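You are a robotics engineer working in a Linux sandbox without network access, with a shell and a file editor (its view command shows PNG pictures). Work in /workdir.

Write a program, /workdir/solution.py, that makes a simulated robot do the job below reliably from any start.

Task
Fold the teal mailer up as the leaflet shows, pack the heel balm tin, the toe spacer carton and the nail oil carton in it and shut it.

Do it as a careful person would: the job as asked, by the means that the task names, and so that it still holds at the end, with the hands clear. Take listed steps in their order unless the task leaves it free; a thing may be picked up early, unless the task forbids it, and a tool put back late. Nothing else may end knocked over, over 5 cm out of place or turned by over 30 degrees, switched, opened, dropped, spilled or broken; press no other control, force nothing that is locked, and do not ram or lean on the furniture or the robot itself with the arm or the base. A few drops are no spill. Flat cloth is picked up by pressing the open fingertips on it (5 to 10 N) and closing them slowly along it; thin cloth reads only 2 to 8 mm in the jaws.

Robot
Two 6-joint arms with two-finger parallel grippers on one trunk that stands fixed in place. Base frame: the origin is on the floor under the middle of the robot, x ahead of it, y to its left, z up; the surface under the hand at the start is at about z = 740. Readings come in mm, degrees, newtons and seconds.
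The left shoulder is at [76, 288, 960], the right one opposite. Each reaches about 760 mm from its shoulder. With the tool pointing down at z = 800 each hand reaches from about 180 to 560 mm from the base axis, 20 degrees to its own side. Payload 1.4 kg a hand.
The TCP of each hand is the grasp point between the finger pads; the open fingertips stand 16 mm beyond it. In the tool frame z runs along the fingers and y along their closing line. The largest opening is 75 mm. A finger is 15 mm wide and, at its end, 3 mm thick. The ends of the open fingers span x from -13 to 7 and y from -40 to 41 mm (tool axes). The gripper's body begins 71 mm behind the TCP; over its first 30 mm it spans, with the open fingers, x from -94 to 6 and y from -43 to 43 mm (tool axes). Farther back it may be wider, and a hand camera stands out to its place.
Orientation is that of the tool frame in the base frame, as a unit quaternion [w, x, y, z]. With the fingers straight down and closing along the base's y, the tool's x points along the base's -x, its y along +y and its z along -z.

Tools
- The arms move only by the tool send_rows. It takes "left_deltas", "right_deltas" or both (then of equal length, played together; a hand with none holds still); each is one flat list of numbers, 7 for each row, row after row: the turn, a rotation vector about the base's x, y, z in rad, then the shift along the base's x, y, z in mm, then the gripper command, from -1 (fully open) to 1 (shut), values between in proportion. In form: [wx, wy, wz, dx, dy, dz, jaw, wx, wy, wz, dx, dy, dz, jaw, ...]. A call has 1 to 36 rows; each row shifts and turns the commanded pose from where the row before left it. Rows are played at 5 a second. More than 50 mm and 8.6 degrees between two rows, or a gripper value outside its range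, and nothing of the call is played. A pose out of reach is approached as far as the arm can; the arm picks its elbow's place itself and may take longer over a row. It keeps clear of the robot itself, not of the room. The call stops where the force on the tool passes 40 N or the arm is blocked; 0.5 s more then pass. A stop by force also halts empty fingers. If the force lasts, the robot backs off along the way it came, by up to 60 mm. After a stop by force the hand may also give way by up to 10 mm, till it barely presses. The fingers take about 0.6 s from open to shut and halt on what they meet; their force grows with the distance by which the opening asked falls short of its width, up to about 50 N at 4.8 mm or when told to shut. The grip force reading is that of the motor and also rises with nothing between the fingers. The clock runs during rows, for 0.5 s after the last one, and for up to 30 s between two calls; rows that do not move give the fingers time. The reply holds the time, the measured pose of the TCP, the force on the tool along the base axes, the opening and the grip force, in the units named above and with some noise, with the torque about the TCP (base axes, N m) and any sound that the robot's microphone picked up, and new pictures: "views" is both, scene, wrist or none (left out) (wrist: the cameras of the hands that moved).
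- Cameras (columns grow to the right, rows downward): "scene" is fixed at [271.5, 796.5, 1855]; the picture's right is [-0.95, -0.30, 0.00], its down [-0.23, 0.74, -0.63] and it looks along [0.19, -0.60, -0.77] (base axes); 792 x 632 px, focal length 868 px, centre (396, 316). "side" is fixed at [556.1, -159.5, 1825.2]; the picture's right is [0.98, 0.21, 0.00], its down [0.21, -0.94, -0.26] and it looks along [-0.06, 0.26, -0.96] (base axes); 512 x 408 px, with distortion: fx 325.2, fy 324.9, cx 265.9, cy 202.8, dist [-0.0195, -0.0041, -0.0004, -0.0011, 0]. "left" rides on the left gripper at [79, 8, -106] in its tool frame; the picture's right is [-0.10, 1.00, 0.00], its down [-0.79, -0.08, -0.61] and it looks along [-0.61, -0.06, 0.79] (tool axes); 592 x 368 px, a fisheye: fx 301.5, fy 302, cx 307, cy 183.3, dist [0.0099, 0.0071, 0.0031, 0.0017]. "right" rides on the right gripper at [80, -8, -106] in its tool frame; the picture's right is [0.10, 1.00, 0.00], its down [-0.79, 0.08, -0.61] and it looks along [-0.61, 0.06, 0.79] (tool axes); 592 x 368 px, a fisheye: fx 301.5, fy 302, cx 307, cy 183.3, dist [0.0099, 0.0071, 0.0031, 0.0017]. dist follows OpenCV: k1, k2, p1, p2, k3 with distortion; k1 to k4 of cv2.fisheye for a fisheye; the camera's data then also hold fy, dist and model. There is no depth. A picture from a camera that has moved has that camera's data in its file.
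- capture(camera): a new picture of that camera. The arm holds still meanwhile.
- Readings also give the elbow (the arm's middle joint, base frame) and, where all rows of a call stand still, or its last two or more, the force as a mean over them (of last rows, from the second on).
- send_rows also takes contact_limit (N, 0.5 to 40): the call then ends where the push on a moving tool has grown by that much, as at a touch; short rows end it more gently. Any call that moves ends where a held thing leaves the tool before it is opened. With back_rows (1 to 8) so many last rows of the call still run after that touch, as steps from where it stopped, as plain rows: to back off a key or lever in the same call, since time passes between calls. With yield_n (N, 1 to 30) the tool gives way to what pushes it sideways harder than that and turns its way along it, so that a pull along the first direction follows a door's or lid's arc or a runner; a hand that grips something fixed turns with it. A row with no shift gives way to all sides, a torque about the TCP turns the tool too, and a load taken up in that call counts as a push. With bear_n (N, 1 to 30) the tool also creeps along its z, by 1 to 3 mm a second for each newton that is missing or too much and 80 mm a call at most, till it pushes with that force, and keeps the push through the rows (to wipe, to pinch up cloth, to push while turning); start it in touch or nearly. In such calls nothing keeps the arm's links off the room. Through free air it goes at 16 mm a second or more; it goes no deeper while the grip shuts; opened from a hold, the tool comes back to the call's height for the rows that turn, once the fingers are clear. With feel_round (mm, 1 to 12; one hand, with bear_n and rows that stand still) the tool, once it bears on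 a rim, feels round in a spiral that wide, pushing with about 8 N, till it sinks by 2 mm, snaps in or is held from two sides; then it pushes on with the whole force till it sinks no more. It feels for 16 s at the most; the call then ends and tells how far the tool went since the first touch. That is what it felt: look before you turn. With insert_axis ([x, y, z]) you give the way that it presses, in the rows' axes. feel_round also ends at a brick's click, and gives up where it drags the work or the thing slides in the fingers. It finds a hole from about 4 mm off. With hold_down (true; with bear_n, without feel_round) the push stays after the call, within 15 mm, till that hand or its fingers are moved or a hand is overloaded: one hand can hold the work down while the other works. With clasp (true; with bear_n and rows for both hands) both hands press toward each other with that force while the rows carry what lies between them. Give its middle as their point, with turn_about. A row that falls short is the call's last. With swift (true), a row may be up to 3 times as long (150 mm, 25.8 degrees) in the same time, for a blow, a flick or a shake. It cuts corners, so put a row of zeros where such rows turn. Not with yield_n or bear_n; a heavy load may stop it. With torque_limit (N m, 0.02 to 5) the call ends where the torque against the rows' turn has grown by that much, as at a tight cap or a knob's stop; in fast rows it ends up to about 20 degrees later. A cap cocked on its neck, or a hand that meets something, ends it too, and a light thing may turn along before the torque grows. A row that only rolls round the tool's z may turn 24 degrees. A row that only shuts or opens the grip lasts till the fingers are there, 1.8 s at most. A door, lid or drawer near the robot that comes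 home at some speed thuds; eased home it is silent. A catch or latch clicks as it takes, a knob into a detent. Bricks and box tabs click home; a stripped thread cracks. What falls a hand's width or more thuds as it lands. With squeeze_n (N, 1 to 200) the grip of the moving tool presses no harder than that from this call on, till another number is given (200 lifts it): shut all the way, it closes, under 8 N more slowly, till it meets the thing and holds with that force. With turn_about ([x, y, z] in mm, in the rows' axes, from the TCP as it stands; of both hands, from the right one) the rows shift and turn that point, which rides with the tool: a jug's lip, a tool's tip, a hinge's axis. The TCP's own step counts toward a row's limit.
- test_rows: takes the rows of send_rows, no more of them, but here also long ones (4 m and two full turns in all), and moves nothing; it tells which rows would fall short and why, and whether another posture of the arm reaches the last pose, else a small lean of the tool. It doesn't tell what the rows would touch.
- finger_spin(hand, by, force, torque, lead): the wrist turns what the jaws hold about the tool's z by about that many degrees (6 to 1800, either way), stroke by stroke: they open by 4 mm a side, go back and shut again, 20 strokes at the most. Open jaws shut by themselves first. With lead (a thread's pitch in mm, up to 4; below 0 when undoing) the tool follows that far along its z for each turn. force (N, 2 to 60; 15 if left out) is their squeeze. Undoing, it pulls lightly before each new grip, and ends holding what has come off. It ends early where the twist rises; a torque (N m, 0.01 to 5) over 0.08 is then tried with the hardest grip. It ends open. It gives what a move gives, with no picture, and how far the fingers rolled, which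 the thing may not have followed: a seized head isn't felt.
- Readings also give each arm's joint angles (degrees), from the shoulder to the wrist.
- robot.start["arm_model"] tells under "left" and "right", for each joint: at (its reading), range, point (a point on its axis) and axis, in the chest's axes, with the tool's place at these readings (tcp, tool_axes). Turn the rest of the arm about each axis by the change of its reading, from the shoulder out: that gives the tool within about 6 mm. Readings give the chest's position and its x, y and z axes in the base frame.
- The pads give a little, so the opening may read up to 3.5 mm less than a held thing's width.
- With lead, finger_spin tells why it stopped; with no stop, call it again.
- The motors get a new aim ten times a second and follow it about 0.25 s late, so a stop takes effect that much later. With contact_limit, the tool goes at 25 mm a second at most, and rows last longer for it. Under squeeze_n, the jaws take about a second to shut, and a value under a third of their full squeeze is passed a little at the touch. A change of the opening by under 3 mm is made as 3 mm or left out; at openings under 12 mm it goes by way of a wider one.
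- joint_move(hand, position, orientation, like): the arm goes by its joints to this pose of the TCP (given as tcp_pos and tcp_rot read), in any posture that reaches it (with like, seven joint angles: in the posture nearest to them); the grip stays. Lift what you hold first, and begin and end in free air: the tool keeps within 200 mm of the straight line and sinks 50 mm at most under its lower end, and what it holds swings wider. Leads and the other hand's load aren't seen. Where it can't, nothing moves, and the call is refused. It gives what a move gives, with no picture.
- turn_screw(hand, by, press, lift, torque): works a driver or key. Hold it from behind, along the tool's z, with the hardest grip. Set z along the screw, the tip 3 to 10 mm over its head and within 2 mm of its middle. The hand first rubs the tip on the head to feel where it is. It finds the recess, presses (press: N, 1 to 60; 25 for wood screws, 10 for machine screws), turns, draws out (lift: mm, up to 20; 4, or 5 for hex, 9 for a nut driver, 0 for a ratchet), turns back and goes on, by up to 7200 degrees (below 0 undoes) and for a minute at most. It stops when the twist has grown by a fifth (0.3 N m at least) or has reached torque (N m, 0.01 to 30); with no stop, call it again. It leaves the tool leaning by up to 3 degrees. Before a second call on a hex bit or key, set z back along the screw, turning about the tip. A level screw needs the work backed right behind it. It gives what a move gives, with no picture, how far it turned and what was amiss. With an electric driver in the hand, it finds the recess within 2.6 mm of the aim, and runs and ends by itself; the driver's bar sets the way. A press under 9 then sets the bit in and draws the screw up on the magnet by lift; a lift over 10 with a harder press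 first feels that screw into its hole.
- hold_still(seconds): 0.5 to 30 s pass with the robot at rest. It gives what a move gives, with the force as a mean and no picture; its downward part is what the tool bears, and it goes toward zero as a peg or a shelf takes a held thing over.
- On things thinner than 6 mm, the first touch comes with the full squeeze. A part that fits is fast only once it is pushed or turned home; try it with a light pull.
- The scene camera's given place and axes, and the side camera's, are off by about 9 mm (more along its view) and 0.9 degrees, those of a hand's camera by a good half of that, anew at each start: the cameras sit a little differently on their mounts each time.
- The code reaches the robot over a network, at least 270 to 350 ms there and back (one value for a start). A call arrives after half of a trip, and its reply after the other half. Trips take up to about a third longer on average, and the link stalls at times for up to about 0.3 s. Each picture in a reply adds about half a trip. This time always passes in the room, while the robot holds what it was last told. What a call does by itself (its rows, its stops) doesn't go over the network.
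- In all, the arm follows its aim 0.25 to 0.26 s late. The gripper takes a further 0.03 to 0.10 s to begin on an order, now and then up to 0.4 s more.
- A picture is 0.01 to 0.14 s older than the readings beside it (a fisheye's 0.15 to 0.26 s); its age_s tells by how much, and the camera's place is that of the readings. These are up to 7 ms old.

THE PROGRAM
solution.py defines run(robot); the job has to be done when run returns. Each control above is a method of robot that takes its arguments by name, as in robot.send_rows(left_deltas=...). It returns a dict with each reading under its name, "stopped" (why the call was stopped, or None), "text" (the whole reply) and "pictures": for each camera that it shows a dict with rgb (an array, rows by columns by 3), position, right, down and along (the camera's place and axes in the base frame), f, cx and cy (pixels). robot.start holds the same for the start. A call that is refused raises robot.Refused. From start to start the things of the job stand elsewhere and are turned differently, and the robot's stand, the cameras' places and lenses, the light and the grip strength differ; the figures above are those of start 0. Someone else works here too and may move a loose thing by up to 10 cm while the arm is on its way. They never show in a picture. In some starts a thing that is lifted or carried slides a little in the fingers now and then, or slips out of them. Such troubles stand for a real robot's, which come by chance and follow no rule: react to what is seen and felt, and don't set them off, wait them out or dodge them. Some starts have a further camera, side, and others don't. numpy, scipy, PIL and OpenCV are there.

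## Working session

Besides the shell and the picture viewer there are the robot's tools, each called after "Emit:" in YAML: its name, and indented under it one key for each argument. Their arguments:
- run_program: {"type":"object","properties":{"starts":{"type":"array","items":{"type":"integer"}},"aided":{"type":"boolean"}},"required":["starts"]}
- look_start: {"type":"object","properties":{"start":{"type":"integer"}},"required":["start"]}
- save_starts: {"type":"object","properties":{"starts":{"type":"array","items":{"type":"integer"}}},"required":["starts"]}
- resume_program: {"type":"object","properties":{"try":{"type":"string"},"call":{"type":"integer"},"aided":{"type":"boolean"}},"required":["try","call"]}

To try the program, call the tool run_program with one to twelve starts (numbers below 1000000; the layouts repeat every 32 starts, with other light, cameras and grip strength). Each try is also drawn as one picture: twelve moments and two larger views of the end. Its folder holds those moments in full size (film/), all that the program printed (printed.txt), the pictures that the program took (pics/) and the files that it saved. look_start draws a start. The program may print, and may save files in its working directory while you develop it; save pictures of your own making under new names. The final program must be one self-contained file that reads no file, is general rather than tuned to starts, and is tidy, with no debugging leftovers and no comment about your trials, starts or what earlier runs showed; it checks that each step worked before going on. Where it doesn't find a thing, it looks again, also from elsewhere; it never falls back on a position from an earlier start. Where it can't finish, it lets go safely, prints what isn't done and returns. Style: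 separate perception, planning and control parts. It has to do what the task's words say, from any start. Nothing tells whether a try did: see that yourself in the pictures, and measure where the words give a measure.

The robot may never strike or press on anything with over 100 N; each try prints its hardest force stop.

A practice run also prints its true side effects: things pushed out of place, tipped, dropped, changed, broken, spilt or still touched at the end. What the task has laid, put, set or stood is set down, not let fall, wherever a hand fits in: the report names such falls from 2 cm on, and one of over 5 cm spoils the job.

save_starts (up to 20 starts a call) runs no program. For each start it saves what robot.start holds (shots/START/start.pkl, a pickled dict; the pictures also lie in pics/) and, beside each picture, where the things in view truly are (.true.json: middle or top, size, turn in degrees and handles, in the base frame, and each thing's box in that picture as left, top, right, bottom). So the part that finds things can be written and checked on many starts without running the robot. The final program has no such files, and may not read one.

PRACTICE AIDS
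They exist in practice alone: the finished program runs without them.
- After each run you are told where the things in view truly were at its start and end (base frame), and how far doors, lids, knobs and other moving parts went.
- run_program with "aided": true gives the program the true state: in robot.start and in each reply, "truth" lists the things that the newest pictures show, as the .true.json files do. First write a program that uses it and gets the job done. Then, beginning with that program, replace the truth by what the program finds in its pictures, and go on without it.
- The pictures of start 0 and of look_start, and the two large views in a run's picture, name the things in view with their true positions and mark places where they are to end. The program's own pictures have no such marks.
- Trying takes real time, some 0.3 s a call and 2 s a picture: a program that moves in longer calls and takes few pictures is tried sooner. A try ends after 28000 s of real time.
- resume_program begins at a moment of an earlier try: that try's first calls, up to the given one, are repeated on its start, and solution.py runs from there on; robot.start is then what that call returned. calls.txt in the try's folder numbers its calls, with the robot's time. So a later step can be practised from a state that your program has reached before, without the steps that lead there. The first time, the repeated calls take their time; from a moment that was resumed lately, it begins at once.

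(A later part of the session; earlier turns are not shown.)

```bash
cd /workdir && grep -n "def " src/56_moves2.py src/70_job.py src/60_control.py; diff -r src src_ctx20b
```

```text
src/56_moves2.py:6:    def __init__(self, item, flip, lean, tilt):
src/56_moves2.py:10:    def way(self, spot, azimuth, more_lean=0., more_tilt=0., **more):
src/56_moves2.py:18:def hover(m, spot, lean, swing, distance):
src/56_moves2.py:25:def descend(m, *stages):
src/56_moves2.py:33:def pick_up(m, item, flip, lean, tilt, skew):
src/56_moves2.py:42:    def gripping(height, **more):
src/56_moves2.py:59:def room_to_take(m, item, place):
src/56_moves2.py:66:def set_down(m, spot, rise, *axes, frame=None):
src/56_moves2.py:69:    def over(height, **more):
src/56_moves2.py:83:def put_in(m, v, facing, u, shift, swing, more_lean, more_tilt):
src/56_moves2.py:89:def pack(m, item, flip, lean, tilt, skew, **placing):
src/56_moves2.py:95:def draw_board(m, board, distance, lean, swing):
src/56_moves2.py:104:    def touching(shift, **more):
src/56_moves2.py:115:def clamping(m, name, spot, approach, camera, folds, **more):
src/56_moves2.py:122:def hold_tuck(m, side, camera, lean, along):
src/56_moves2.py:124:    def holding(folds, **more):
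src/56_moves2.py:127:    def as_it_stands():
src/56_moves2.py:142:def fold_wing(m, side, camera, lean, along, angle, **postures):
src/56_moves2.py:153:def fold_tuck(m, side, camera, lean, along, lid, angle):
src/56_moves2.py:164:def astride_lid(m, fork, name, spot, lid, tuck, tilt, opening, force, step=6.):
src/56_moves2.py:173:def lid_at_rest(m):
src/56_moves2.py:178:def reach_over_lid(m, hand, way, opening):
src/56_moves2.py:184:def bend_lid(m, side, camera, lean, along, tilt):
src/56_moves2.py:198:def crease_moment(angle, rest):
src/56_moves2.py:204:def lead_tuck_in(m, side, camera, lean, along, stop_u, stop_v, stop_camera, stiffness):
src/56_moves2.py:211:    def leading(lid, tuck, tilt, opening=46.):
src/56_moves2.py:220:    def stop():
src/56_moves2.py:242:def press_lid(m, hand, v, lean_u, lean_v, camera, push):
src/56_moves2.py:244:    def pushing(folds, force):
src/70_job.py:10:def sweep_postures(*values):
src/70_job.py:15:    def __init__(self, hands):
src/70_job.py:24:    def steps(self):
src/70_job.py:38:    def lid_flaps(self):
src/70_job.py:43:    def folded(self, name, angle):
src/70_job.py:46:    def work(self):
src/70_job.py:64:    def give_up(self):
src/70_job.py:74:    def stand_back(self):
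src/70_job.py:86:    def recover(self):
src/70_job.py:99:    def attempt(self, move, options, least):
src/70_job.py:106:    def perform(self, move, *options, **fixed):
src/70_job.py:110:    def harder(self, name, first, step, last):
src/70_job.py:117:    def survey(self):
src/70_job.py:130:    def find_board(self, seeds):
src/70_job.py:134:    def spot(self, item):
src/70_job.py:144:    def note(self, item, place, roll):
src/70_job.py:152:    def inspect(self, item):
src/70_job.py:161:    def locate(self, item, closely=False):
src/70_job.py:174:    def bring(self, station, exactly=False):
src/70_job.py:193:    def free(self, *hands):
src/70_job.py:200:    def front_wall(self):
src/70_job.py:211:    def drag(self):
src/70_job.py:218:    def back_stands(self):
src/70_job.py:222:    def back_wall(self):
src/70_job.py:231:    def open_ears(self, side):
src/70_job.py:234:    def ears_in(self, side):
src/70_job.py:237:    def locked(self, side):
src/70_job.py:240:    def side_wall(self, side):
src/70_job.py:261:    def packed(self, item):
src/70_job.py:269:    def slot(self, item):
src/70_job.py:271:        def room(v):
src/70_job.py:277:    def pack(self, item):
src/70_job.py:298:    def ready_to_take(self, item):
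src/70_job.py:310:    def draw_near(self, item):
src/70_job.py:319:    def make_way(self, item):
src/70_job.py:327:    def perform_on_lid(self, move, **choice):
src/70_job.py:334:    def wing(self, side):
src/70_job.py:339:    def tuck(self):
src/70_job.py:342:    def lid(self):
src/70_job.py:354:    def is_shut(self):
src/60_control.py:13:def row_between(last, command):
src/60_control.py:18:def short_of(asked, measured, mm, degrees):
src/60_control.py:28:    def __init__(self, robot, sight):
src/60_control.py:36:    def first_look(self):
src/60_control.py:43:    def read_pose(self, hand):
src/60_control.py:46:    def read_joints(self, hand):
src/60_control.py:49:    def start_afresh(self, hand):
src/60_control.py:57:    def carries(self, hand):
src/60_control.py:60:    def lose_load(self):
src/60_control.py:66:    def restate(self):
src/60_control.py:73:    def command_for(self, hand, q, jaw, push=0.):
src/60_control.py:82:    def in_rows(self, commands):
src/60_control.py:96:    def play(self, commands, options):
src/60_control.py:119:    def send(self, commands, **options):
src/60_control.py:141:    def move(self, hand, *ways, still=0, squeeze=None, brace=0.):
src/60_control.py:159:    def jaw(self, hand, opening=None):
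src/60_control.py:164:    def travel(self, hand, goal):
src/60_control.py:188:    def reach(self, hand, way):
src/60_control.py:191:    def is_at(self, hand, q):
src/60_control.py:194:    def park(self, hand, q=PARK):
src/60_control.py:200:    def relax(self):
src/60_control.py:205:    def withdraw(self, hand):
src/60_control.py:217:    def shortfall(self, hand):
src/60_control.py:223:    def measured(self, hand):
src/60_control.py:227:    def width(self, hand, _):
src/60_control.py:230:    def push_home(self, hand, direction, most=14.):
src/60_control.py:240:    def check_down(self, hand, name, tolerance):
src/60_control.py:245:    def until_clicks(self, count, attempts):
src/60_control.py:255:    def check_grip(self, hand, low, high):
src/60_control.py:260:    def imagine(self, folds):
src/60_control.py:263:    def photograph(self, *cameras):
src/60_control.py:267:    def observe(self, *hands):
src/60_control.py:275:    def look(self, hand):
src/60_control.py:282:    def confirm(self, hand, folds):
src/60_control.py:288:    def look_at(self, item):
src/60_control.py:308:def check_unmoved(name, expected, found, shift, turn):
diff -r src/70_job.py src_ctx20b/70_job.py
347,348c347,348
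<         elif self.box['lid'] > 30. or tries < self.count[bend_lid, 1]:
<             self.perform_on_lid(lead_tuck_in, side=-1, camera=-1, stiffness=(.65, .9, .5)[tries % 3])
---
>         elif self.box['lid'] > 30. or tries <= self.count[bend_lid, 1]:
>             self.perform_on_lid(lead_tuck_in, side=-1, camera=-1, stiffness=.6 if tries % 2 else 1.)
```

```bash
cd /workdir && sed -n 112,270p src/56_moves2.py; sed -n 1,116p src/70_job.py; sed -n 170,200p src/70_job.py; sed -n 322,360p src/70_job.py
```

```text
    lift_off(m, 'right')


def clamping(m, name, spot, approach, camera, folds, **more):
    """The waypoint with a finger on each face of a panel, both pointing to an azimuth of the flat blank."""
    R, p = (part[INDEX[name]] for part in panel_frames(m.box.folded(folds).angles))
    y, z = camera * R[:, 2], R @ heading(approach)
    return Way(R @ vec(*spot, 0.) + p, np.c_[np.cross(y, z), y, z], TIP, folds=folds, **more)


def hold_tuck(m, side, camera, lean, along):
    """Clamps the upright tuck; gives the function for the waypoints that move it."""
    def holding(folds, **more):
        return clamping(m, 'tuck', (274., side * along), 180. + side * lean, side * camera, folds, **more)

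    def as_it_stands():
        return Way(holding({}).at, holding({'lid': max(m.box['lid'] + m.box['tuck'], -3.), 'tuck': 0.}).R)

    hand, grip = FLANK[side], as_it_stands()
    m.reach(hand, Way(grip.at - 62 * grip.R[:, 2], grip.R, TIP, 50., touch={'tuck': ANYHOW, 'lid': ANYHOW}))
    m.look(hand)
    grip = as_it_stands()
    m.move(hand, Way(grip.at - 50 * grip.R[:, 2], grip.R), Way(grip.at, step=12.), Way(opening=4., rows=4),
           Way(shut=True), still=2, squeeze=HARDEST_GRIP)
    m.check_grip(hand, .3, 9.)
    m.move(hand, holding({'lid': 0., 'tuck': 0.}, force=-6 * Z))
    return holding


@tunable(lean=(0, 50, 65), along=(25, 52, 68), **sweep_limits((1, 40, 200), (-53, 0, 252)))
def fold_wing(m, side, camera, lean, along, angle, **postures):
    """One hand holds the lid by its tuck, the other folds a wing so far over that it stays square."""
    hold_tuck(m, -side, camera, lean, along)
    spot = vec(196., side * 133.)
    sweep(m, side, FLANK[side] + ' wing', (spot, spot), 170., angle, postures, brace=.5)
    m.park(FLANK[side])
    open_and_leave(m, FLANK[-side])
    m.park(FLANK[-side])


@tunable(lean=(-20, 50, 60), along=(-30, -17, 50), lid=(-22, -22, -8))
def fold_tuck(m, side, camera, lean, along, lid, angle):
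    """Turns the clamped tuck over while bearing down on the mailer through the lid."""
    hand, holding = FLANK[side], hold_tuck(m, side, camera, lean, along)
    m.move(hand, *(holding({'tuck': a, 'lid': lid * min(a / 30., 1.)}, force=-10 * Z)
                   for a in np.linspace(0., angle, 9)), still=2)
    rest = rest_after(angle)
    m.move(hand, *(holding({'tuck': a, 'lid': lid * (a - rest) / (angle - rest)}, force=-8 * Z)
                   for a in np.linspace(angle, rest, 5)[1:]))
    open_and_leave(m, hand)


def astride_lid(m, fork, name, spot, lid, tuck, tilt, opening, force, step=6.):
    """The waypoint with a fork's outer finger on a spot of the tuck, or its inner one on a spot of the lid."""
    folds = {'lid': lid, 'tuck': tuck}
    at, normal = m.box.folded(folds).on_panel(name, *spot)
    finger = fork.outer if name == 'tuck' else fork.inner
    return Way(at - CARD / 2 * normal, fork.axes(tilt), finger(opening), opening, folds=folds, force=force * normal,
               step=step)


def lid_at_rest(m):
    """The angles of the untouched lid and its tuck.  The cameras see the tuck nearly edge on, and may misjudge it."""
    return {'lid': m.box['lid'], 'tuck': np.clip(m.box['tuck'], 50., 75.)}


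def reach_over_lid(m, hand, way, opening):
    m.reach(hand, Way(way.at + 35 * Z, way.R, way.point, opening, touch={'tuck': ANYHOW, 'lid': ANYHOW}))
    m.look(hand)


@tunable(lean=(-35, -20, 20), along=(-40, 15, 55), tilt=(-12, -5, 10))
def bend_lid(m, side, camera, lean, along, tilt):
    """With a finger on either side of the tuck's crease, draws the lid so far over that it stays half shut."""
    hand, fork = FLANK[side], Fork('front', camera, lean, 0.)
    on_tuck, pressing = (partial(astride_lid, m, fork, name, (u, along)) for name, u in (('tuck', 264.), ('lid', 224.)))
    reach_over_lid(m, hand, on_tuck(*lid_at_rest(m).values(), tilt, 32., 0.), 32.)
    lid, tuck = lid_at_rest(m).values()
    m.move(hand, on_tuck(lid, tuck, tilt, 32., 0.), on_tuck(lid + .3 * (32. - lid), 85., tilt, 32., 3.),
           on_tuck(32., 95., tilt, 32., 3.))
    m.move(hand, pressing(42., 85., tilt, 36., 3.), pressing(60., 70., tilt, 45., 3.),
           pressing(80., 70., tilt, 45., 4.), still=2)
    m.move(hand, pressing(62., 70., tilt, 45., 2.), pressing(rest_after(80.), 65., tilt, 45., 0.))
    lift_off(m, hand)


def crease_moment(angle, rest):
    """What it takes, in N mm, to hold the lid's or the tuck's crease at an angle."""
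    return 25. + 3.9 * (angle - max(rest, rest_after(angle)))


@tunable(lean=(-15, 22, 35), along=(-45, 22, 45), stop_u=(-10, 13, 25), stop_v=(0, 48, 50), stop_camera=(40, 159, 200))
def lead_tuck_in(m, side, camera, lean, along, stop_u, stop_v, stop_camera, stiffness):
    """One finger leads the tuck into the mailer, which the other hand stops; the second follows on the lid."""
    hand, other, fork = FLANK[side], FLANK[-side], Fork('front', camera, lean, 0.)
    on_tuck, pressing = (partial(astride_lid, m, fork, name, (u, along)) for name, u in (('tuck', 276.), ('lid', 224.)))
    reach_over_lid(m, hand, on_tuck(*lid_at_rest(m).values(), 40., 46., 0.), 46.)
    rest = lid_at_rest(m)

    def leading(lid, tuck, tilt, opening=46.):
        way = on_tuck(lid, tuck, tilt, opening, 0., 10.)
        box = m.box.folded(way.folds)
        arms = [box.on_panel('tuck', 276., along)[0] - box.on_panel('lid', u, along)[0] for u in (124.7, 244.)]
        fx, fz = np.linalg.solve([(arm[2], -arm[0]) for arm in arms],
                                 [-1.9 * crease_moment(lid, rest['lid']), -crease_moment(tuck, rest['tuck'])])
        way.force = stiffness * vec(fx, 0., fz)
        return way

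    def stop():
        return m.box.on_panel('back', 110., along)[0] + CARD / 2 * X

    stages = [(lid, rest['tuck'] + more) for lid, more in ((8, 12), (25, 20), (46, 26)) if lid > 1.25 * rest['lid']]
    m.move(hand, on_tuck(*rest.values(), 40., 46., 0., 10.), *(leading(*stage, 40.) for stage in stages))
    R = posture(stop_u, -side * stop_v, -side * stop_camera)
    m.reach(other, Way(stop() + 25 * X + 30 * Z, R, tip_corner(R, -X), 0., touch={'back': FROM_OUTSIDE}))
    m.look(other)
    if m.box['lid'] < 34.:
        m.box.angles = m.box.folded(rest).angles
        raise Trouble('the lid does not follow the finger')
    m.move(other, Way(stop() + 20 * X), Way(stop() + 2 * X, step=6.))
    m.move(hand, leading(53., 102., 50.), leading(57., 118., 56.), brace=1.)
    m.move(hand, leading(64., 120., 57., 38.), leading(70., 114., 55., 34.), brace=1.)
    m.move(hand, pressing(74., 104., 35., 34., 3.), pressing(80., 98., 20., 45., 4.), brace=1.)
    m.move(other, Way(stop() + 25 * X + 30 * Z))
    m.move(hand, pressing(85., 94., 20., 45., 5.), still=1)
    lift_off(m, hand)
    m.move(hand, Way(opening=OPEN, rows=4))


@tunable(v=(-45, 0, 45), lean_u=(-40, -10, 30), lean_v=(-40, 0, 40), camera=(60, 180, 300))
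def press_lid(m, hand, v, lean_u, lean_v, camera, push):
    """Presses the lid down until it is level with the walls."""
    def pushing(folds, force):
        return fingertip_on(m, 'lid', 226., v, folds, posture(lean_u, lean_v, camera), force, step=6.)

    shut = {'back': 90.5, 'lid': 91., 'tuck': 88.5, 'left wing': 90., 'right wing': 90.}
    reach_over_lid(m, hand, pushing({}, 0.), 0.)
    m.move(hand, pushing({}, 0.), pushing(shut, 8.), pushing(shut, push), still=2)
    m.push_home(hand, -Z, 24.)
    m.check_down(hand, 'the lid', 7.)
    lift_off(m, hand)
    m.confirm(hand, shut)
# ======================================================================
# The job: which step is due, and whether it has worked
# ======================================================================

LOOKOUTS = [vec(swing, *arm, 90, 0) for arm in ((5, 90, 82), (25, 65, 70)) for swing in (10, 45, -20)]
UPRIGHT, SQUARE_WING, BENT_TUCK = 72., 79., 33.
REACH = 670.


def sweep_postures(*values):
    return dict(zip(fold_front_ear.limits, values))


class Job:
    def __init__(self, hands):
        self.m, self.box = hands, hands.box
        self.tin = Item('heel balm tin', 'green', (50, 50, 17), 10.)
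        self.toe = Item('toe spacer carton', 'orange', (76, 42, 17), 8.)
        self.nail = Item('nail oil carton', 'purple', (84, 30, 18), 8.)
        self.items, self.board = (self.tin, self.toe, self.nail), Item('board', 'wood', (240, 130, 8))
        self.floorplan, self.board_home, self.stowed, self.count = None, None, {}, collections.Counter()
        self.for_packing, self.in_reserve = FOR_THE_LID, OUT_OF_THE_WAY

    def steps(self):
        """The leaflet's steps: name, the test whether it is done, and what brings it nearer."""
        yield 'find the things', lambda: self.floorplan is not None, self.survey
        yield 'fold up the front wall', partial(self.folded, 'front', UPRIGHT), self.front_wall
        yield 'fold up the back wall', self.back_stands, self.back_wall
        for side in (1, -1):
            yield f'fold in the {FLANK[side]} ears', partial(self.ears_in, side), partial(self.side_wall, side)
        for side in (-1, 1):
            yield f'lock the {FLANK[side]} side wall', partial(self.locked, side), partial(self.side_wall, side)
        for item in self.items:
            yield f'pack the {item.name}', partial(self.packed, item), partial(self.pack, item)
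        yield from self.lid_flaps()
        yield 'shut the lid', self.is_shut, self.lid

    def lid_flaps(self):
        for side, flank in FLANK.items():
            yield f'bend the {flank} wing', partial(self.folded, flank + ' wing', SQUARE_WING), partial(self.wing, side)
        yield 'bend the tuck', partial(self.folded, 'tuck', BENT_TUCK), self.tuck

    def folded(self, name, angle):
        return self.box[name] > angle

    def work(self):
        """Goes through the steps in their order; gives the names of those that are not done."""
        steps = list(self.steps())
        for number, (name, done, advance) in enumerate(steps):
            for _ in range(16):
                if done():
                    break
                try:
                    advance()
                    self.stand_back()
                except Trouble as trouble:
                    print(f'{name}: {trouble}')
                    self.recover()
            if not done():
                self.give_up()
                return [step[0] for step in steps[number:]]
        return []

    def give_up(self):
        """Lays back what the right hand carries, and takes both hands away."""
        load = self.m.load
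        try:
            if load:
                set_down(self.m, load.item.bottom * Z, 70., load.flip, frame=load.item.place)
        except Trouble as trouble:
            print(f'laying back the {load.item.name}: {trouble}')
        self.recover()

    def stand_back(self):
        """Parks the free hands and looks at the mailer, if need be also from elsewhere."""
        free = [hand for hand in SIDE if hand not in self.m.grips]
        for q in [PARK] + LOOKOUTS[:1]:
            for hand in free:
                self.m.park(hand, q)
            if self.m.observe(*SIDE):
                for item, place in self.stowed.items():
                    item.place = self.box.absolute(place)
                return
        raise Trouble('the mailer is not seen')

    def recover(self):
        """Takes both hands off the mailer and looks at it."""
        m = self.m
        for _ in range(3):
            try:
                m.relax()
                for hand in sorted(SIDE, key=lambda h: h in m.grips):
                    m.withdraw(hand)
                return self.stand_back()
            except Trouble as trouble:
                print(f'letting go: {trouble}')
                m.observe(*SIDE)

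    def attempt(self, move, options, least):
        """Makes a move in the best way near one of the options, if that leaves enough room."""
        choice, room = tune(self.m, move, options)
        if room >= least:
            move(self.m, **choice)
        return room >= least

    def perform(self, move, *options, **fixed):
        if not self.attempt(move, [{**option, **fixed} for option in options or [{}]], -25.):
            raise Trouble('there is no room to ' + move.__name__.replace('_', ' '))

    def harder(self, name, first, step, last):
        """A value that grows each time the same fold has to be made again."""
        self.count[name] += 1
        return min(first + step * (self.count[name] - 1), last)

    # Finding things

        return False

    # Moving and holding the mailer

    def bring(self, station, exactly=False):
        """Slides the mailer toward the best place for a station; tells whether it did."""
        fuss = .5 if exactly else (.5 if self.m.grips else 1.2) * (1. + .25 * self.count[station])
        goal = self.floorplan.better_place(self.m, station, fuss)
        if goal is None or (np.abs(goal - self.box.place) < fuss * vec(8., 8., 3.)).all():
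            return False
        self.count[station] += 1
        route = self.floorplan.route(self.m, goal)
        for hand in list(self.m.grips):
            if not self.attempt(slide, [dict(hand=hand, route=route)], -8.):
                self.free(hand)
            return True
        for count, least in ((8, 4.), (6, 4.), (4, 4.), (3, -10.)):
            options = [dict(hand=hand, camera=camera, along=along, route=route[:count])
                       for along in (0, -55, 55) for camera in (1, -1) for hand in SIDE]
            if self.attempt(carry, options, least):
                return True
        return False

    def free(self, *hands):
        for hand in hands:
            release(self.m, hand)
            self.m.park(hand)

    # The folds

    def front_wall(self):
        if room >= 10. or room > room_to_take(self.m, item, self.in_reserve.ideal) - 2.:
            return False
        self.for_packing, self.in_reserve = self.in_reserve, self.for_packing
        return self.bring(self.for_packing, exactly=True)

    def perform_on_lid(self, move, **choice):
        """Makes a move at the lid, or first slides the mailer to where there is room for it."""
        if self.bring(FOR_THE_LID) or tune(self.m, move, [choice])[1] < 0. and self.bring(FOR_THE_LID, exactly=True):
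            return
        self.count[move, choice['side']] += 1
        self.perform(move, choice)

    def wing(self, side):
        postures = sweep_postures(*{1: (3, 33, 220, -53, -15, 249), -1: (-1, 46, 144, -53, 27, 257)}[side])
        self.perform_on_lid(fold_wing, **postures, side=side, camera=-side,
                            angle=min(169. + 3. * self.count[fold_wing, side], 175.))

    def tuck(self):
        self.perform_on_lid(fold_tuck, side=-1, camera=-1, angle=115.)

    def lid(self):
        """A lid that has sprung open again has its flaps put right and is bent, before it is led down anew."""
        tries, flaps_due = self.count[lead_tuck_in, -1], [fold for _, done, fold in self.lid_flaps() if not done()]
        if self.box['lid'] >= 68.:
            self.perform(press_lid, dict(hand='right'), dict(hand='left'), push=self.harder('press', 14., 4., 22.))
        elif self.box['lid'] > 30. or tries < self.count[bend_lid, 1]:
            self.perform_on_lid(lead_tuck_in, side=-1, camera=-1, stiffness=(.65, .9, .5)[tries % 3])
        elif flaps_due:
            flaps_due[0]()
        else:
            self.perform_on_lid(bend_lid, side=1, camera=-1)

    def is_shut(self):
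        return 'lid' in self.box.locked
```

```bash
cd /workdir && sed -n 255,320p src/60_control.py; grep -n "bears_out" -A22 src/4*.py | head -60; cat dev/shut.py
```

```text
    def check_grip(self, hand, low, high):
        width = self.reading[hand + '_width']
        if not low <= width <= high:
            raise Trouble(f'the {hand} fingers stand {width:.0f} mm apart, not {low:.0f} to {high:.0f}')

    def imagine(self, folds):
        pass

    def photograph(self, *cameras):
        return [Picture(camera, self.robot.capture(camera=camera)['pictures'][camera], self.reading)
                for camera in cameras]

    def observe(self, *hands):
        """Takes new pictures and finds the mailer in them; tells whether they show it."""
        self.pictures = self.photograph('scene', *hands)
        seen = self.sight.update(self.pictures, self.box, self.touched)
        self.touched = not seen
        self.restate()
        return seen

    def look(self, hand):
        """The last look before a hand touches the mailer, if need be with the other hand's camera too."""
        expected = self.box.place
        if not (self.observe(hand) or self.observe(*SIDE)):
            raise Trouble('the mailer is not seen')
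        check_unmoved('mailer', [expected], self.box.place, 25., 10.)

    def confirm(self, hand, folds):
        """Takes creases for fast if a close look shows them at these angles."""
        self.look(hand)
        if self.sight.bears_out(self.pictures, self.box, folds):
            self.box.lock(folds)

    def look_at(self, item):
        """The last look before the right hand takes an item; the mailer's walls hide one that lies in it."""
        if self.box.holds(item):
            within = self.box.relative(item.place)
            self.look('right')
            item.place = self.box.absolute(within)
            return
        pictures = self.photograph('right')
        self.sight.prepare(pictures)
        self.restate()
        place, agreement = max((find_thing(pictures, self.sight.mean, item.laid(item.roll, item.bottom + sag),
                                           [item.place], 10., 6. * (not item.round)) for sag in UNREAD_SAGS),
                               key=lambda fit: fit[1])
        if agreement < .2:
            raise Trouble(f'the {item.name} is not where it was')
        expected = item.place, item.from_close_by
        item.place = item.from_close_by = place
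        check_unmoved(item.name, expected, place, 18., 180. if item.round else 16.)


def check_unmoved(name, expected, found, shift, turn):
    """A thing has to be found near one of the places at which it is expected."""
    off = found - np.array(expected)
    if ((np.linalg.norm(off[:, :2], axis=1) > shift) | (np.abs(wrap(off[:, 2])) > turn)).all():
        raise Trouble(f'the {name} has moved')

src/42_sight2.py:116:    def bears_out(self, pictures, box, folds):
src/42_sight2.py-117-        """Whether the pictures are explained about as well with some creases at these angles."""
src/42_sight2.py-118-        free, fixed = (self.fit_from(pictures, Mailer(box.place, box.angles, locked), 7., np.full(len(PANELS), 2.))
src/42_sight2.py-119-                       for locked in (box.locked, {**box.locked, **folds}))
src/42_sight2.py-120-        return fixed.score > free.score - 12.
src/42_sight2.py-121-
src/42_sight2.py-122-    def update(self, pictures, box, touched):
src/42_sight2.py-123-        """Brings the mailer's place and angles in line with new pictures; tells whether they show it."""
src/42_sight2.py-124-        first = self.joints is None
src/42_sight2.py-125-        self.prepare(pictures)
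src/42_sight2.py-126-        fit = self.search(pictures, box) if first else self.track(pictures, box, touched)
src/42_sight2.py-127-        if fit.agreement < .9 and touched:
src/42_sight2.py-128-            fit = self.rethink(pictures, box, fit)
src/42_sight2.py-129-        if fit.agreement < .65:
src/42_sight2.py-130-            found = self.search(pictures, box)
src/42_sight2.py-131-            again = self.track(pictures, box.moved(found.state[PLACE]), True)
src/42_sight2.py-132-            fit = max(fit, found, again, key=lambda f: f.score + 8. * (f is fit))
src/42_sight2.py-133-        if fit.agreement < .45:
src/42_sight2.py-134-            return False
src/42_sight2.py-135-        self.mean, self.covariance = fit.state, fit.covariance()
src/42_sight2.py-136-        box.place, box.angles = self.mean[PLACE].copy(), self.mean[ANGLES].copy()
src/42_sight2.py-137-        return True
src/42_sight2.py-138-
import sys; A=sys.argv[1:]; sys.argv=['x']
exec(open('/workdir/dev/relook.py').read())
SH={'back':90.5,'lid':91.,'tuck':88.5,'left wing':90.,'right wing':90.}
for f in sorted(sum((glob.glob(f'/workdir/runs/{g}_*/trace.txt') for g in A),[])):
    t=open(f).read()
    if '= press_lid' not in t: continue
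    name=f.split('/')[-2].replace('_start',':')
    try: R=Run(name)
    except Exception as e: print(name,e); continue
    cs=re.findall(r'\[(\d+)\] look (\w+)',t)[-3:]; out=[]
    for c,cam in cs:
        try: s,box,touched,pics,(place,ang,T)=load(R,int(c))
        except Exception as e: out.append(str(e)[:30]); continue
        s.update(pics,box,touched); d=np.full(len(PANELS),2.)
        free=s.fit_from(pics,box,7.,d)
        b=box.folded({}); b.lock(SH); sh=s.fit_from(pics,b,7.,d)
        out.append(f"{cam:2s} true {ang.get('lid',-1):.0f} est {box['lid']:.0f} ba {box['back']:.0f} d={free.score-sh.score:5.0f} ag {free.agreement:.2f}/{sh.agreement:.2f}")
    print(name,' | '.join(out),flush=True)
```

```bash
cd /workdir && for s in 228 230 231 232 233 234 236 237; do echo "== $s"; awk '/# shut the lid/{p=1} p' runs/098_start$s/trace.txt | grep -E "^#| = |peek.*(li|tu)=|look.*(li|tu)=" | cut -c1-170; done
```

```text
== 228
# shut the lid @430 t=1008 real=1973
 = bend_lid Rik=7@0/19 lean=-24 along=39 tilt=-6 side=1 camera=-1 
   [435] peek [391 58 1] err [-4 25 4] li=30(+2) tu=88(+7) 
   [437] peek [391 58 1] err [-4 25 4] li=83(-3) RW=89(-3) tu=55(+15) 
   [439] peek [391 58 1] err [-5 25 3] li=48(-8) 
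# shut the lid @445 t=1042 real=2017
 = lead_tuck_in Rtrunk=11@11/23 lean=22 along=22 stop_u=13 stop_v=48 stop_camera=159 side=-1 camera=-1 stiffness=1 
   [457] peek [399 56 2] err [-11 25 3] li=59(-2) tu=103(+15) 
   [459] peek [399 56 2] err [-11 25 3] li=70(-0) 
   [461] peek [395 56 2] err [-8 25 3] li=86(-6) tu=94(+4) 
   [465] peek [395 56 2] err [-8 25 3] li=91(-6) tu=88(+6) 
   [474] look lr 0.93 [395 56 2] err [-11 28 3] li=91(-9) 
# shut the lid @474 t=1087 real=2081
 = press_lid Lik=12@0/9 v=0 lean_u=-10 lean_v=0 camera=180 right push=14 
   [477] look r 0.94 [395 56 2] err [-9 28 3] li=91(-7) 
== 230
# shut the lid @381 t=883 real=1774
 = bend_lid Lbox=11@10/19 lean=-29 along=49 tilt=-9 side=1 camera=-1 
   [386] peek [393 78 4] err [-0 6 0] ba=91(-2) li=25(+7) tu=88(+7) 
   [388] peek [393 78 5] err [0 7 -0] li=80(+0) RW=89(+3) tu=56(+14) 
   [390] peek [393 78 5] err [-0 7 0] li=45(-4) 
# shut the lid @396 t=915 real=1823
 = lead_tuck_in Rtrunk=7@11/24 lean=27 along=18 stop_u=14 stop_v=44 stop_camera=164 side=-1 camera=-1 stiffness=1 
   [409] peek [393 78 4] err [-0 5 0] li=52(+4) tu=114(+4) 
   [411] peek [393 78 4] err [-0 5 0] li=67(+3) tu=120(-6) 
   [413] peek [392 78 5] err [1 5 -0] li=84(-4) tu=96(+2) 
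   [417] peek [392 78 5] err [1 5 -0] li=90(-5) tu=90(+4) 
# shut the lid @426 t=967 real=1908
 = press_lid Lik=12@0/9 v=0 lean_u=-10 lean_v=0 camera=180 right push=14 
== 231
# shut the lid @381 t=892 real=1751
 = bend_lid Rik=12@0/19 lean=-27 along=25 tilt=-6 side=1 camera=-1 
   [386] peek [385 92 2] err [-2 1 -0] li=29(+3) tu=82(+14) 
   [388] peek [385 92 3] err [-2 1 -0] li=81(-1) tu=56(+14) 
   [390] peek [385 92 2] err [-1 0 -0] li=45(-4) 
# shut the lid @396 t=924 real=1800
 = lead_tuck_in Rtrunk=5@11/23 lean=28 along=16 stop_u=14 stop_v=45 stop_camera=165 side=-1 camera=-1 stiffness=1 
   [408] peek [387 92 2] err [-3 0 0] li=54(+2) tu=109(+9) 
   [410] peek [387 92 2] err [-3 0 0] li=69(+1) tu=114(+0) 
   [412] peek [386 92 2] err [-3 0 0] li=85(-5) tu=94(+4) 
   [416] peek [386 92 2] err [-2 0 0] li=91(-6) tu=88(+6) 
   [425] look lr 0.94 [386 92 2] err [-1 1 0] li=91(-6) tu=88(+24) 
# shut the lid @425 t=973 real=1880
 = press_lid Lik=12@0/9 v=0 lean_u=-10 lean_v=0 camera=180 right push=14 
   [428] look r 0.95 [386 92 2] err [-1 1 0] tu=88(+24) 
== 232
# shut the lid @378 t=881 real=1792
 = bend_lid Rik=12@0/19 lean=-20 along=15 tilt=-5 side=1 camera=-1 
   [383] peek [386 114 4] err [6 1 -0] li=26(+6) tu=93(+2) 
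   [385] peek [386 114 4] err [6 1 -0] li=81(-1) tu=58(+12) 
   [387] peek [386 114 4] err [6 1 -0] li=45(-4) 
# shut the lid @393 t=912 real=1840
 = lead_tuck_in Rtrunk=6@11/24 lean=25 along=17 stop_u=13 stop_v=44 stop_camera=165 side=-1 camera=-1 stiffness=1 
   [398] peek [386 114 4] err [6 -1 -0] tu=60(-1) 
   [405] peek [389 115 3] err [5 -3 0] li=55(+2) tu=114(+4) 
   [407] peek [389 115 3] err [5 -3 0] li=70(+0) tu=116(-2) 
   [409] peek [378 117 5] err [15 -4 -2] li=79(+1) tu=98(+0) 
   [422] look lr 0.92 moved[-11 3 2] [376 116 5] err [7 -0 -0] tu=98(+7) 
# shut the lid @422 t=960 real=1923
 = press_lid Rik=12@0/9 v=0 lean_u=-10 lean_v=0 camera=180 left push=14 
   [436] look l 0.93 [376 116 5] err [5 -1 -0] li=91(-2) tu=88(+0) 
== 233
# shut the lid @343 t=807 real=1666
 = bend_lid Lbox=11@10/19 lean=-27 along=14 tilt=-6 side=1 camera=-1 
   [348] peek [384 91 4] err [-0 -4 -1] li=25(+7) tu=87(+8) 
   [350] peek [384 91 4] err [-0 -4 -1] li=79(+1) tu=57(+13) 
   [352] peek [384 91 4] err [-0 -4 -1] li=44(-4) 
# shut the lid @358 t=839 real=1712
 = carry Lbox=-18@2/25 REFUSED lean=6 along=5 tilt=13 left camera=1 [400 85 3]
 = carry Lbox=-18@2/23 REFUSED lean=6 along=5 tilt=13 left camera=1 [396 85 3]
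 = carry Lbox=-18@2/21 REFUSED lean=6 along=5 tilt=13 left camera=1 [392 86 3]
 = carry Lbox=-18@2/20 REFUSED lean=6 along=5 tilt=13 left camera=1 [390 86 3]
 = lead_tuck_in Rtrunk=-0@11/24 lean=33 along=6 stop_u=15 stop_v=47 stop_camera=159 side=-1 camera=-1 stiffness=1 
   [363] peek [384 91 4] err [1 -4 -1] tu=59(-0) 
   [370] peek [385 91 4] err [1 -5 -1] li=54(+3) tu=114(+4) 
   [372] peek [385 91 4] err [1 -5 -1] li=67(+3) tu=120(-6) 
   [374] peek [382 90 4] err [4 -4 -1] li=85(-5) tu=94(+4) 
   [378] peek [382 90 4] err [4 -4 -1] li=91(-6) RW=89(-1) tu=89(+5) 
   [387] look lr 0.93 moved[-8 2 -1] [382 90 4] err [-4 -2 -2] li=91(-8) 
# shut the lid @387 t=905 real=1832
 = press_lid Rik=11@0/9 v=0 lean_u=-10 lean_v=0 camera=180 left push=14 
== 234
# shut the lid @355 t=788 real=1647
 = bend_lid Lbox=12@10/19 lean=-29 along=49 tilt=-9 side=1 camera=-1 
   [360] peek [387 88 6] err [-4 -4 -1] li=24(+8) tu=90(+5) 
   [362] peek [386 88 6] err [-3 -4 -1] li=78(+2) tu=57(+13) 
   [364] peek [386 88 6] err [-3 -4 -1] li=43(-3) 
# shut the lid @370 t=820 real=1696
 = lead_tuck_in Rtrunk=8@11/24 lean=34 along=14 stop_u=17 stop_v=46 stop_camera=164 side=-1 camera=-1 stiffness=1 
   [383] peek [389 88 6] err [-6 -5 -1] li=54(+4) tu=114(+4) 
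   [385] peek [388 88 6] err [-5 -5 -1] li=69(+1) tu=117(-3) 
   [387] peek [386 88 7] err [-3 -5 -2] li=87(-7) tu=93(+5) 
   [391] peek [386 88 7] err [-3 -5 -2] li=91(-6) tu=88(+6) 
# shut the lid @401 t=870 real=1780
 = press_lid Lik=11@0/9 v=0 lean_u=-10 lean_v=0 camera=180 right push=14 
== 236
# shut the lid @385 t=902 real=1870
 = bend_lid Rik=12@0/19 lean=-27 along=25 tilt=-6 side=1 camera=-1 
   [390] peek [378 83 4] err [9 -9 -2] ba=91(-1) li=24(+8) tu=87(+8) 
   [392] peek [378 83 4] err [9 -9 -2] li=80(-0) tu=56(+14) 
   [394] peek [378 83 4] err [9 -9 -2] li=45(-4) 
# shut the lid @400 t=934 real=1917
 = carry Rbox=-18@2/25 REFUSED lean=7 along=-54 tilt=13 right camera=-1 [400 85 3]
 = carry Rbox=-18@2/23 REFUSED lean=7 along=-54 tilt=13 right camera=-1 [397 82 3]
 = carry Rbox=-18@2/21 REFUSED lean=7 along=-54 tilt=13 right camera=-1 [394 79 3]
 = carry Rbox=-18@2/20 REFUSED lean=7 along=-54 tilt=13 right camera=-1 [392 78 2]
 = lead_tuck_in Rtrunk=-0@11/24 lean=31 along=15 stop_u=14 stop_v=48 stop_camera=159 side=-1 camera=-1 stiffness=1 
   [412] peek [377 82 4] err [8 -9 -3] li=54(+3) tu=111(+7) 
   [414] peek [377 82 4] err [8 -9 -2] li=68(+2) 
   [416] peek [374 81 4] err [12 -8 -3] li=86(-6) tu=94(+4) 
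   [420] peek [374 81 4] err [12 -8 -3] li=91(-6) tu=88(+6) 
   [429] look lr 0.94 [374 81 4] err [10 -8 -2] li=91(-8) 
# shut the lid @429 t=997 real=2016
 = press_lid Rik=12@0/9 v=0 lean_u=-10 lean_v=0 camera=180 left push=14 
== 237
# shut the lid @360 t=783 real=1617
 = bend_lid Lbox=12@10/19 lean=-29 along=49 tilt=-9 side=1 camera=-1 
   [365] peek [396 71 3] err [-7 6 1] li=29(+3) tu=85(+10) 
   [367] peek [394 72 4] err [-5 5 0] li=80(-0) RW=89(-2) tu=55(+15) 
   [369] peek [394 72 4] err [-5 5 0] li=45(-4) 
# shut the lid @375 t=813 real=1665
 = lead_tuck_in Rtrunk=8@11/24 lean=22 along=20 stop_u=15 stop_v=44 stop_camera=163 side=-1 camera=-1 stiffness=1 
   [388] peek [398 73 3] err [-10 5 2] li=56(+1) tu=105(+13) 
   [390] peek [398 73 3] err [-10 5 2] li=68(+2) tu=110(+4) 
   [392] peek [396 73 4] err [-7 5 1] li=84(-4) tu=95(+3) 
   [396] peek [396 73 4] err [-7 5 1] li=91(-6) tu=89(+5) 
   [405] look lr 0.94 [396 73 4] err [-7 6 1] li=91(-7) 
# shut the lid @405 t=864 real=1736
 = press_lid Lik=12@0/9 v=0 lean_u=-10 lean_v=0 camera=180 right push=14 
```

```bash
cd /workdir && cp src_ctx20b/70_job.py src/70_job.py && timeout 550 python3 dev/shut.py 098
```

```text
098:228 r  true 91 est 84 ba 94 d=  -13 ag 0.93/0.94 | r  true 92 est 88 ba 92 d=    3 ag 0.92/0.93 | lr true 92 est 91 ba 90 d=    0 ag 0.91/0.91
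098:230 r  true 90 est 86 ba 94 d=    0 ag 0.85/0.85 | r  true 91 est 89 ba 92 d=    6 ag 0.87/0.85 | lr true 91 est 91 ba 90 d=    0 ag 0.81/0.81
098:231 r  true 91 est 88 ba 93 d=    2 ag 0.95/0.95 | r  true 91 est 89 ba 92 d=    3 ag 0.95/0.95 | lr true 91 est 91 ba 90 d=    0 ag 0.91/0.91
098:232 l  true 78 est 77 ba 92 d=   24 ag 0.92/0.91 | l  true 91 est 89 ba 92 d=    3 ag 0.93/0.93 | lr true 91 est 91 ba 90 d=    0 ag 0.87/0.87
098:233 l  true 91 est 86 ba 93 d=    3 ag 0.93/0.95 | l  true 91 est 89 ba 92 d=    4 ag 0.94/0.95 | lr true 91 est 91 ba 90 d=    0 ag 0.91/0.91
098:234 r  true 91 est 89 ba 92 d=    2 ag 0.94/0.95 | r  true 91 est 89 ba 92 d=    2 ag 0.94/0.94 | lr true 91 est 91 ba 90 d=    0 ag 0.93/0.93
098:235 r  true 92 est 90 ba 92 d=   13 ag 0.94/0.96 | r  true 92 est 90 ba 92 d=   16 ag 0.95/0.96 | lr true 92 est 90 ba 92 d=   20 ag 0.93/0.89
098:236 l  true 91 est 86 ba 93 d=    6 ag 0.94/0.95 | l  true 91 est 89 ba 92 d=    3 ag 0.95/0.94 | lr true 91 est 91 ba 90 d=    0 ag 0.92/0.92
098:237 r  true 91 est 86 ba 94 d=   -3 ag 0.94/0.94 | r  true 91 est 89 ba 92 d=    3 ag 0.93/0.95 | lr true 91 est 91 ba 90 d=    0 ag 0.90/0.90
```

```bash
cd /workdir && sed -n 215,254p src/60_control.py; cat dev/relook.py | head -60; cat final.sh mk.sh
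```

```text
        back_away(self, **tune(self, back_away, [dict(hand=hand)], trials=40)[0])

    def shortfall(self, hand):
        """From where the hand's tool point truly is to where it is to be."""
        way = self.stance[hand]
        *_, p, R = forward(hand, self.read_joints(hand) + self.offsets[hand])
        return way.at - (p + R @ way.point - FLEX * way.force)

    def measured(self, hand):
        """Where the tool point has got to, in the mailer's frame."""
        return self.here(hand)[0] - self.shortfall(hand) @ frame_of(self.box.place)[0]

    def width(self, hand, _):
        return self.reading[hand + '_width']

    def push_home(self, hand, direction, most=14.):
        """Pushes harder until the tool point has got as far as it is to go in this direction."""
        turn, _ = frame_of(self.box.place)
        for _ in range(7):
            missing = self.shortfall(hand) @ turn @ direction
            force = self.stance[hand].force @ turn
            if missing < 1. or force @ direction >= most:
                break
            self.move(hand, Way(force=force + direction * min(0.4 * missing + .3, 3.)), still=1)

    def check_down(self, hand, name, tolerance):
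        missing = -self.shortfall(hand)[2]
        if missing > tolerance:
            raise Trouble(f'{name} stops {missing:.0f} mm short')

    def until_clicks(self, count, attempts):
        """Hands out the attempts until so many clicks have been heard since the last time."""
        for attempt in attempts:
            if self.clicks >= count:
                break
            yield attempt
        if self.clicks < count:
            raise Trouble('the tabs do not click home')
        self.clicks = 0

"""python3 dev/relook.py 052:1@84 052:9@96,99 ... (or 052:1@bad : all looks with an angle error > 12)"""
exec(open('/workdir/dev/rl.py').read())
cv2.setNumThreads(1)
def load(R,c):
    sd,box,touched,reading=pickle.loads(R.looks[c]); s=Sight(); s.__dict__.update(sd)
    pics=R.pictures(c); things=[]
    for k in range(c,c-len(pics),-1): things+=R.reading(k).get('truth',[])
    return s,box,touched,[Picture(cam,P,reading) for cam,P in pics],truth_of(things)
def relook(R,c):
    s,box,touched,pics,(place,ang,T)=load(R,c); t=time.time(); s.update(pics,box,touched)
    e=box.place-place if place is not None else vec(0,0,0); e[2]=wrap(e[2])
    print(R.d[-11:],c,f'{s.fit.agreement:.2f} sc {s.fit.score:.0f} {time.time()-t:.1f}s',ints(e),' '.join(f'{SHORT[n]}={a:.0f}({box[n]-a:+.0f})' for n,a in ang.items() if abs(box[n]-a)>6),'TILT %d'%T['teal mailer']['tilt'] if T.get('teal mailer',{}).get('tilt') else '',flush=True)
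    return s,box,pics
if sys.argv[0].endswith('relook.py'):
    for a in sys.argv[1:]:
        n,cs=a.split('@'); R=Run(n)
        for c in cs.split(','): relook(R,int(c))
cd /workdir; python3 - <<'P'
import glob
parts=[open(f).read().strip('\n') for f in sorted(glob.glob('src/*.py'))]
open('solution.py','w').write('\n\n\n'.join(parts)+'\n')
exec(open('solution.py').read())
P
# usage: sh mk.sh 'python settings'
cd /workdir; cat src/[0-8]*.py dev/harness.py | sed 's/^        if fit.agreement < .45:/        self.fit = fit\n&/' > solution.py; printf '%s\n' "$1" >> solution.py; python3 -c "exec(open('solution.py').read())"
```

```bash
cd /workdir && timeout 570 python3 dev/shut.py 090 089 095 096 097
```

```text
095:222 lr true 79 est 78 ba 92 d=   35 ag 0.95/0.89 | r  true 79 est 77 ba 91 d=   25 ag 0.94/0.91 | lr true 91 est 83 ba 95 d=   19 ag 0.94/0.90
096:222 lr true 78 est 78 ba 92 d=   37 ag 0.93/0.88 | r  true 78 est 77 ba 91 d=   28 ag 0.93/0.91 | lr true 82 est 82 ba 92 d=   31 ag 0.95/0.90
097:222 r  true 91 est 84 ba 94 d=  -16 ag 0.94/0.94 | r  true 91 est 89 ba 92 d=    3 ag 0.92/0.94 | lr true 91 est 91 ba 90 d=    0 ag 0.90/0.90
```

```bash
cd /workdir && python3 - <<'P'
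p='src/70_job.py'; s=open(p).read()
s=s.replace("""        return 'lid' in self.box.locked""","""        return 'lid' in self.box.locked or self.count['press'] > 1 and self.box['lid'] > 88.""")
open(p,'w').write(s)
P
sh final.sh; awk 'length>120' solution.py | wc -l; wc -l solution.py; python3 -m pyflakes solution.py 2>&1 | head; rm -rf src_ctx21a; cp -r src src_ctx21a; grep -n "print(" solution.py; grep -niE "start[0-9]|trial|debug|run [0-9]|todo" solution.py | head
```

```text
0
2754 solution.py
python3.13: No module named pyflakes
2449:                    print(f'{name}: {trouble}')
2463:            print(f'laying back the {load.item.name}: {trouble}')
2488:                print(f'letting go: {trouble}')
2695:            print(f'the {item.name} left the hand over the mailer and is seen nowhere: it may not be packed')
2754:    print('Not done: ' + ', '.join(undone) if undone else 'The mailer is packed and shut.')
1180:def tune(start, move, options, enough=10., trials=160):
1195:        for _ in range(trials if names else 0):
1200:            trial = {**choice, **dict(zip(names, varied))}
1201:            new_score, new_least = rate(start, move, trial)
1205:                score, least, choice, values = new_score, new_least, trial, varied
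1884:    trial = Rehearsal(m)
1885:    trial.box.place = place
1886:    return tune(trial, pick_up, [dict(item=item, flip=flip) for flip in item.flips])[1]
2293:        back_away(self, **tune(self, back_away, [dict(hand=hand)], trials=40)[0])
```

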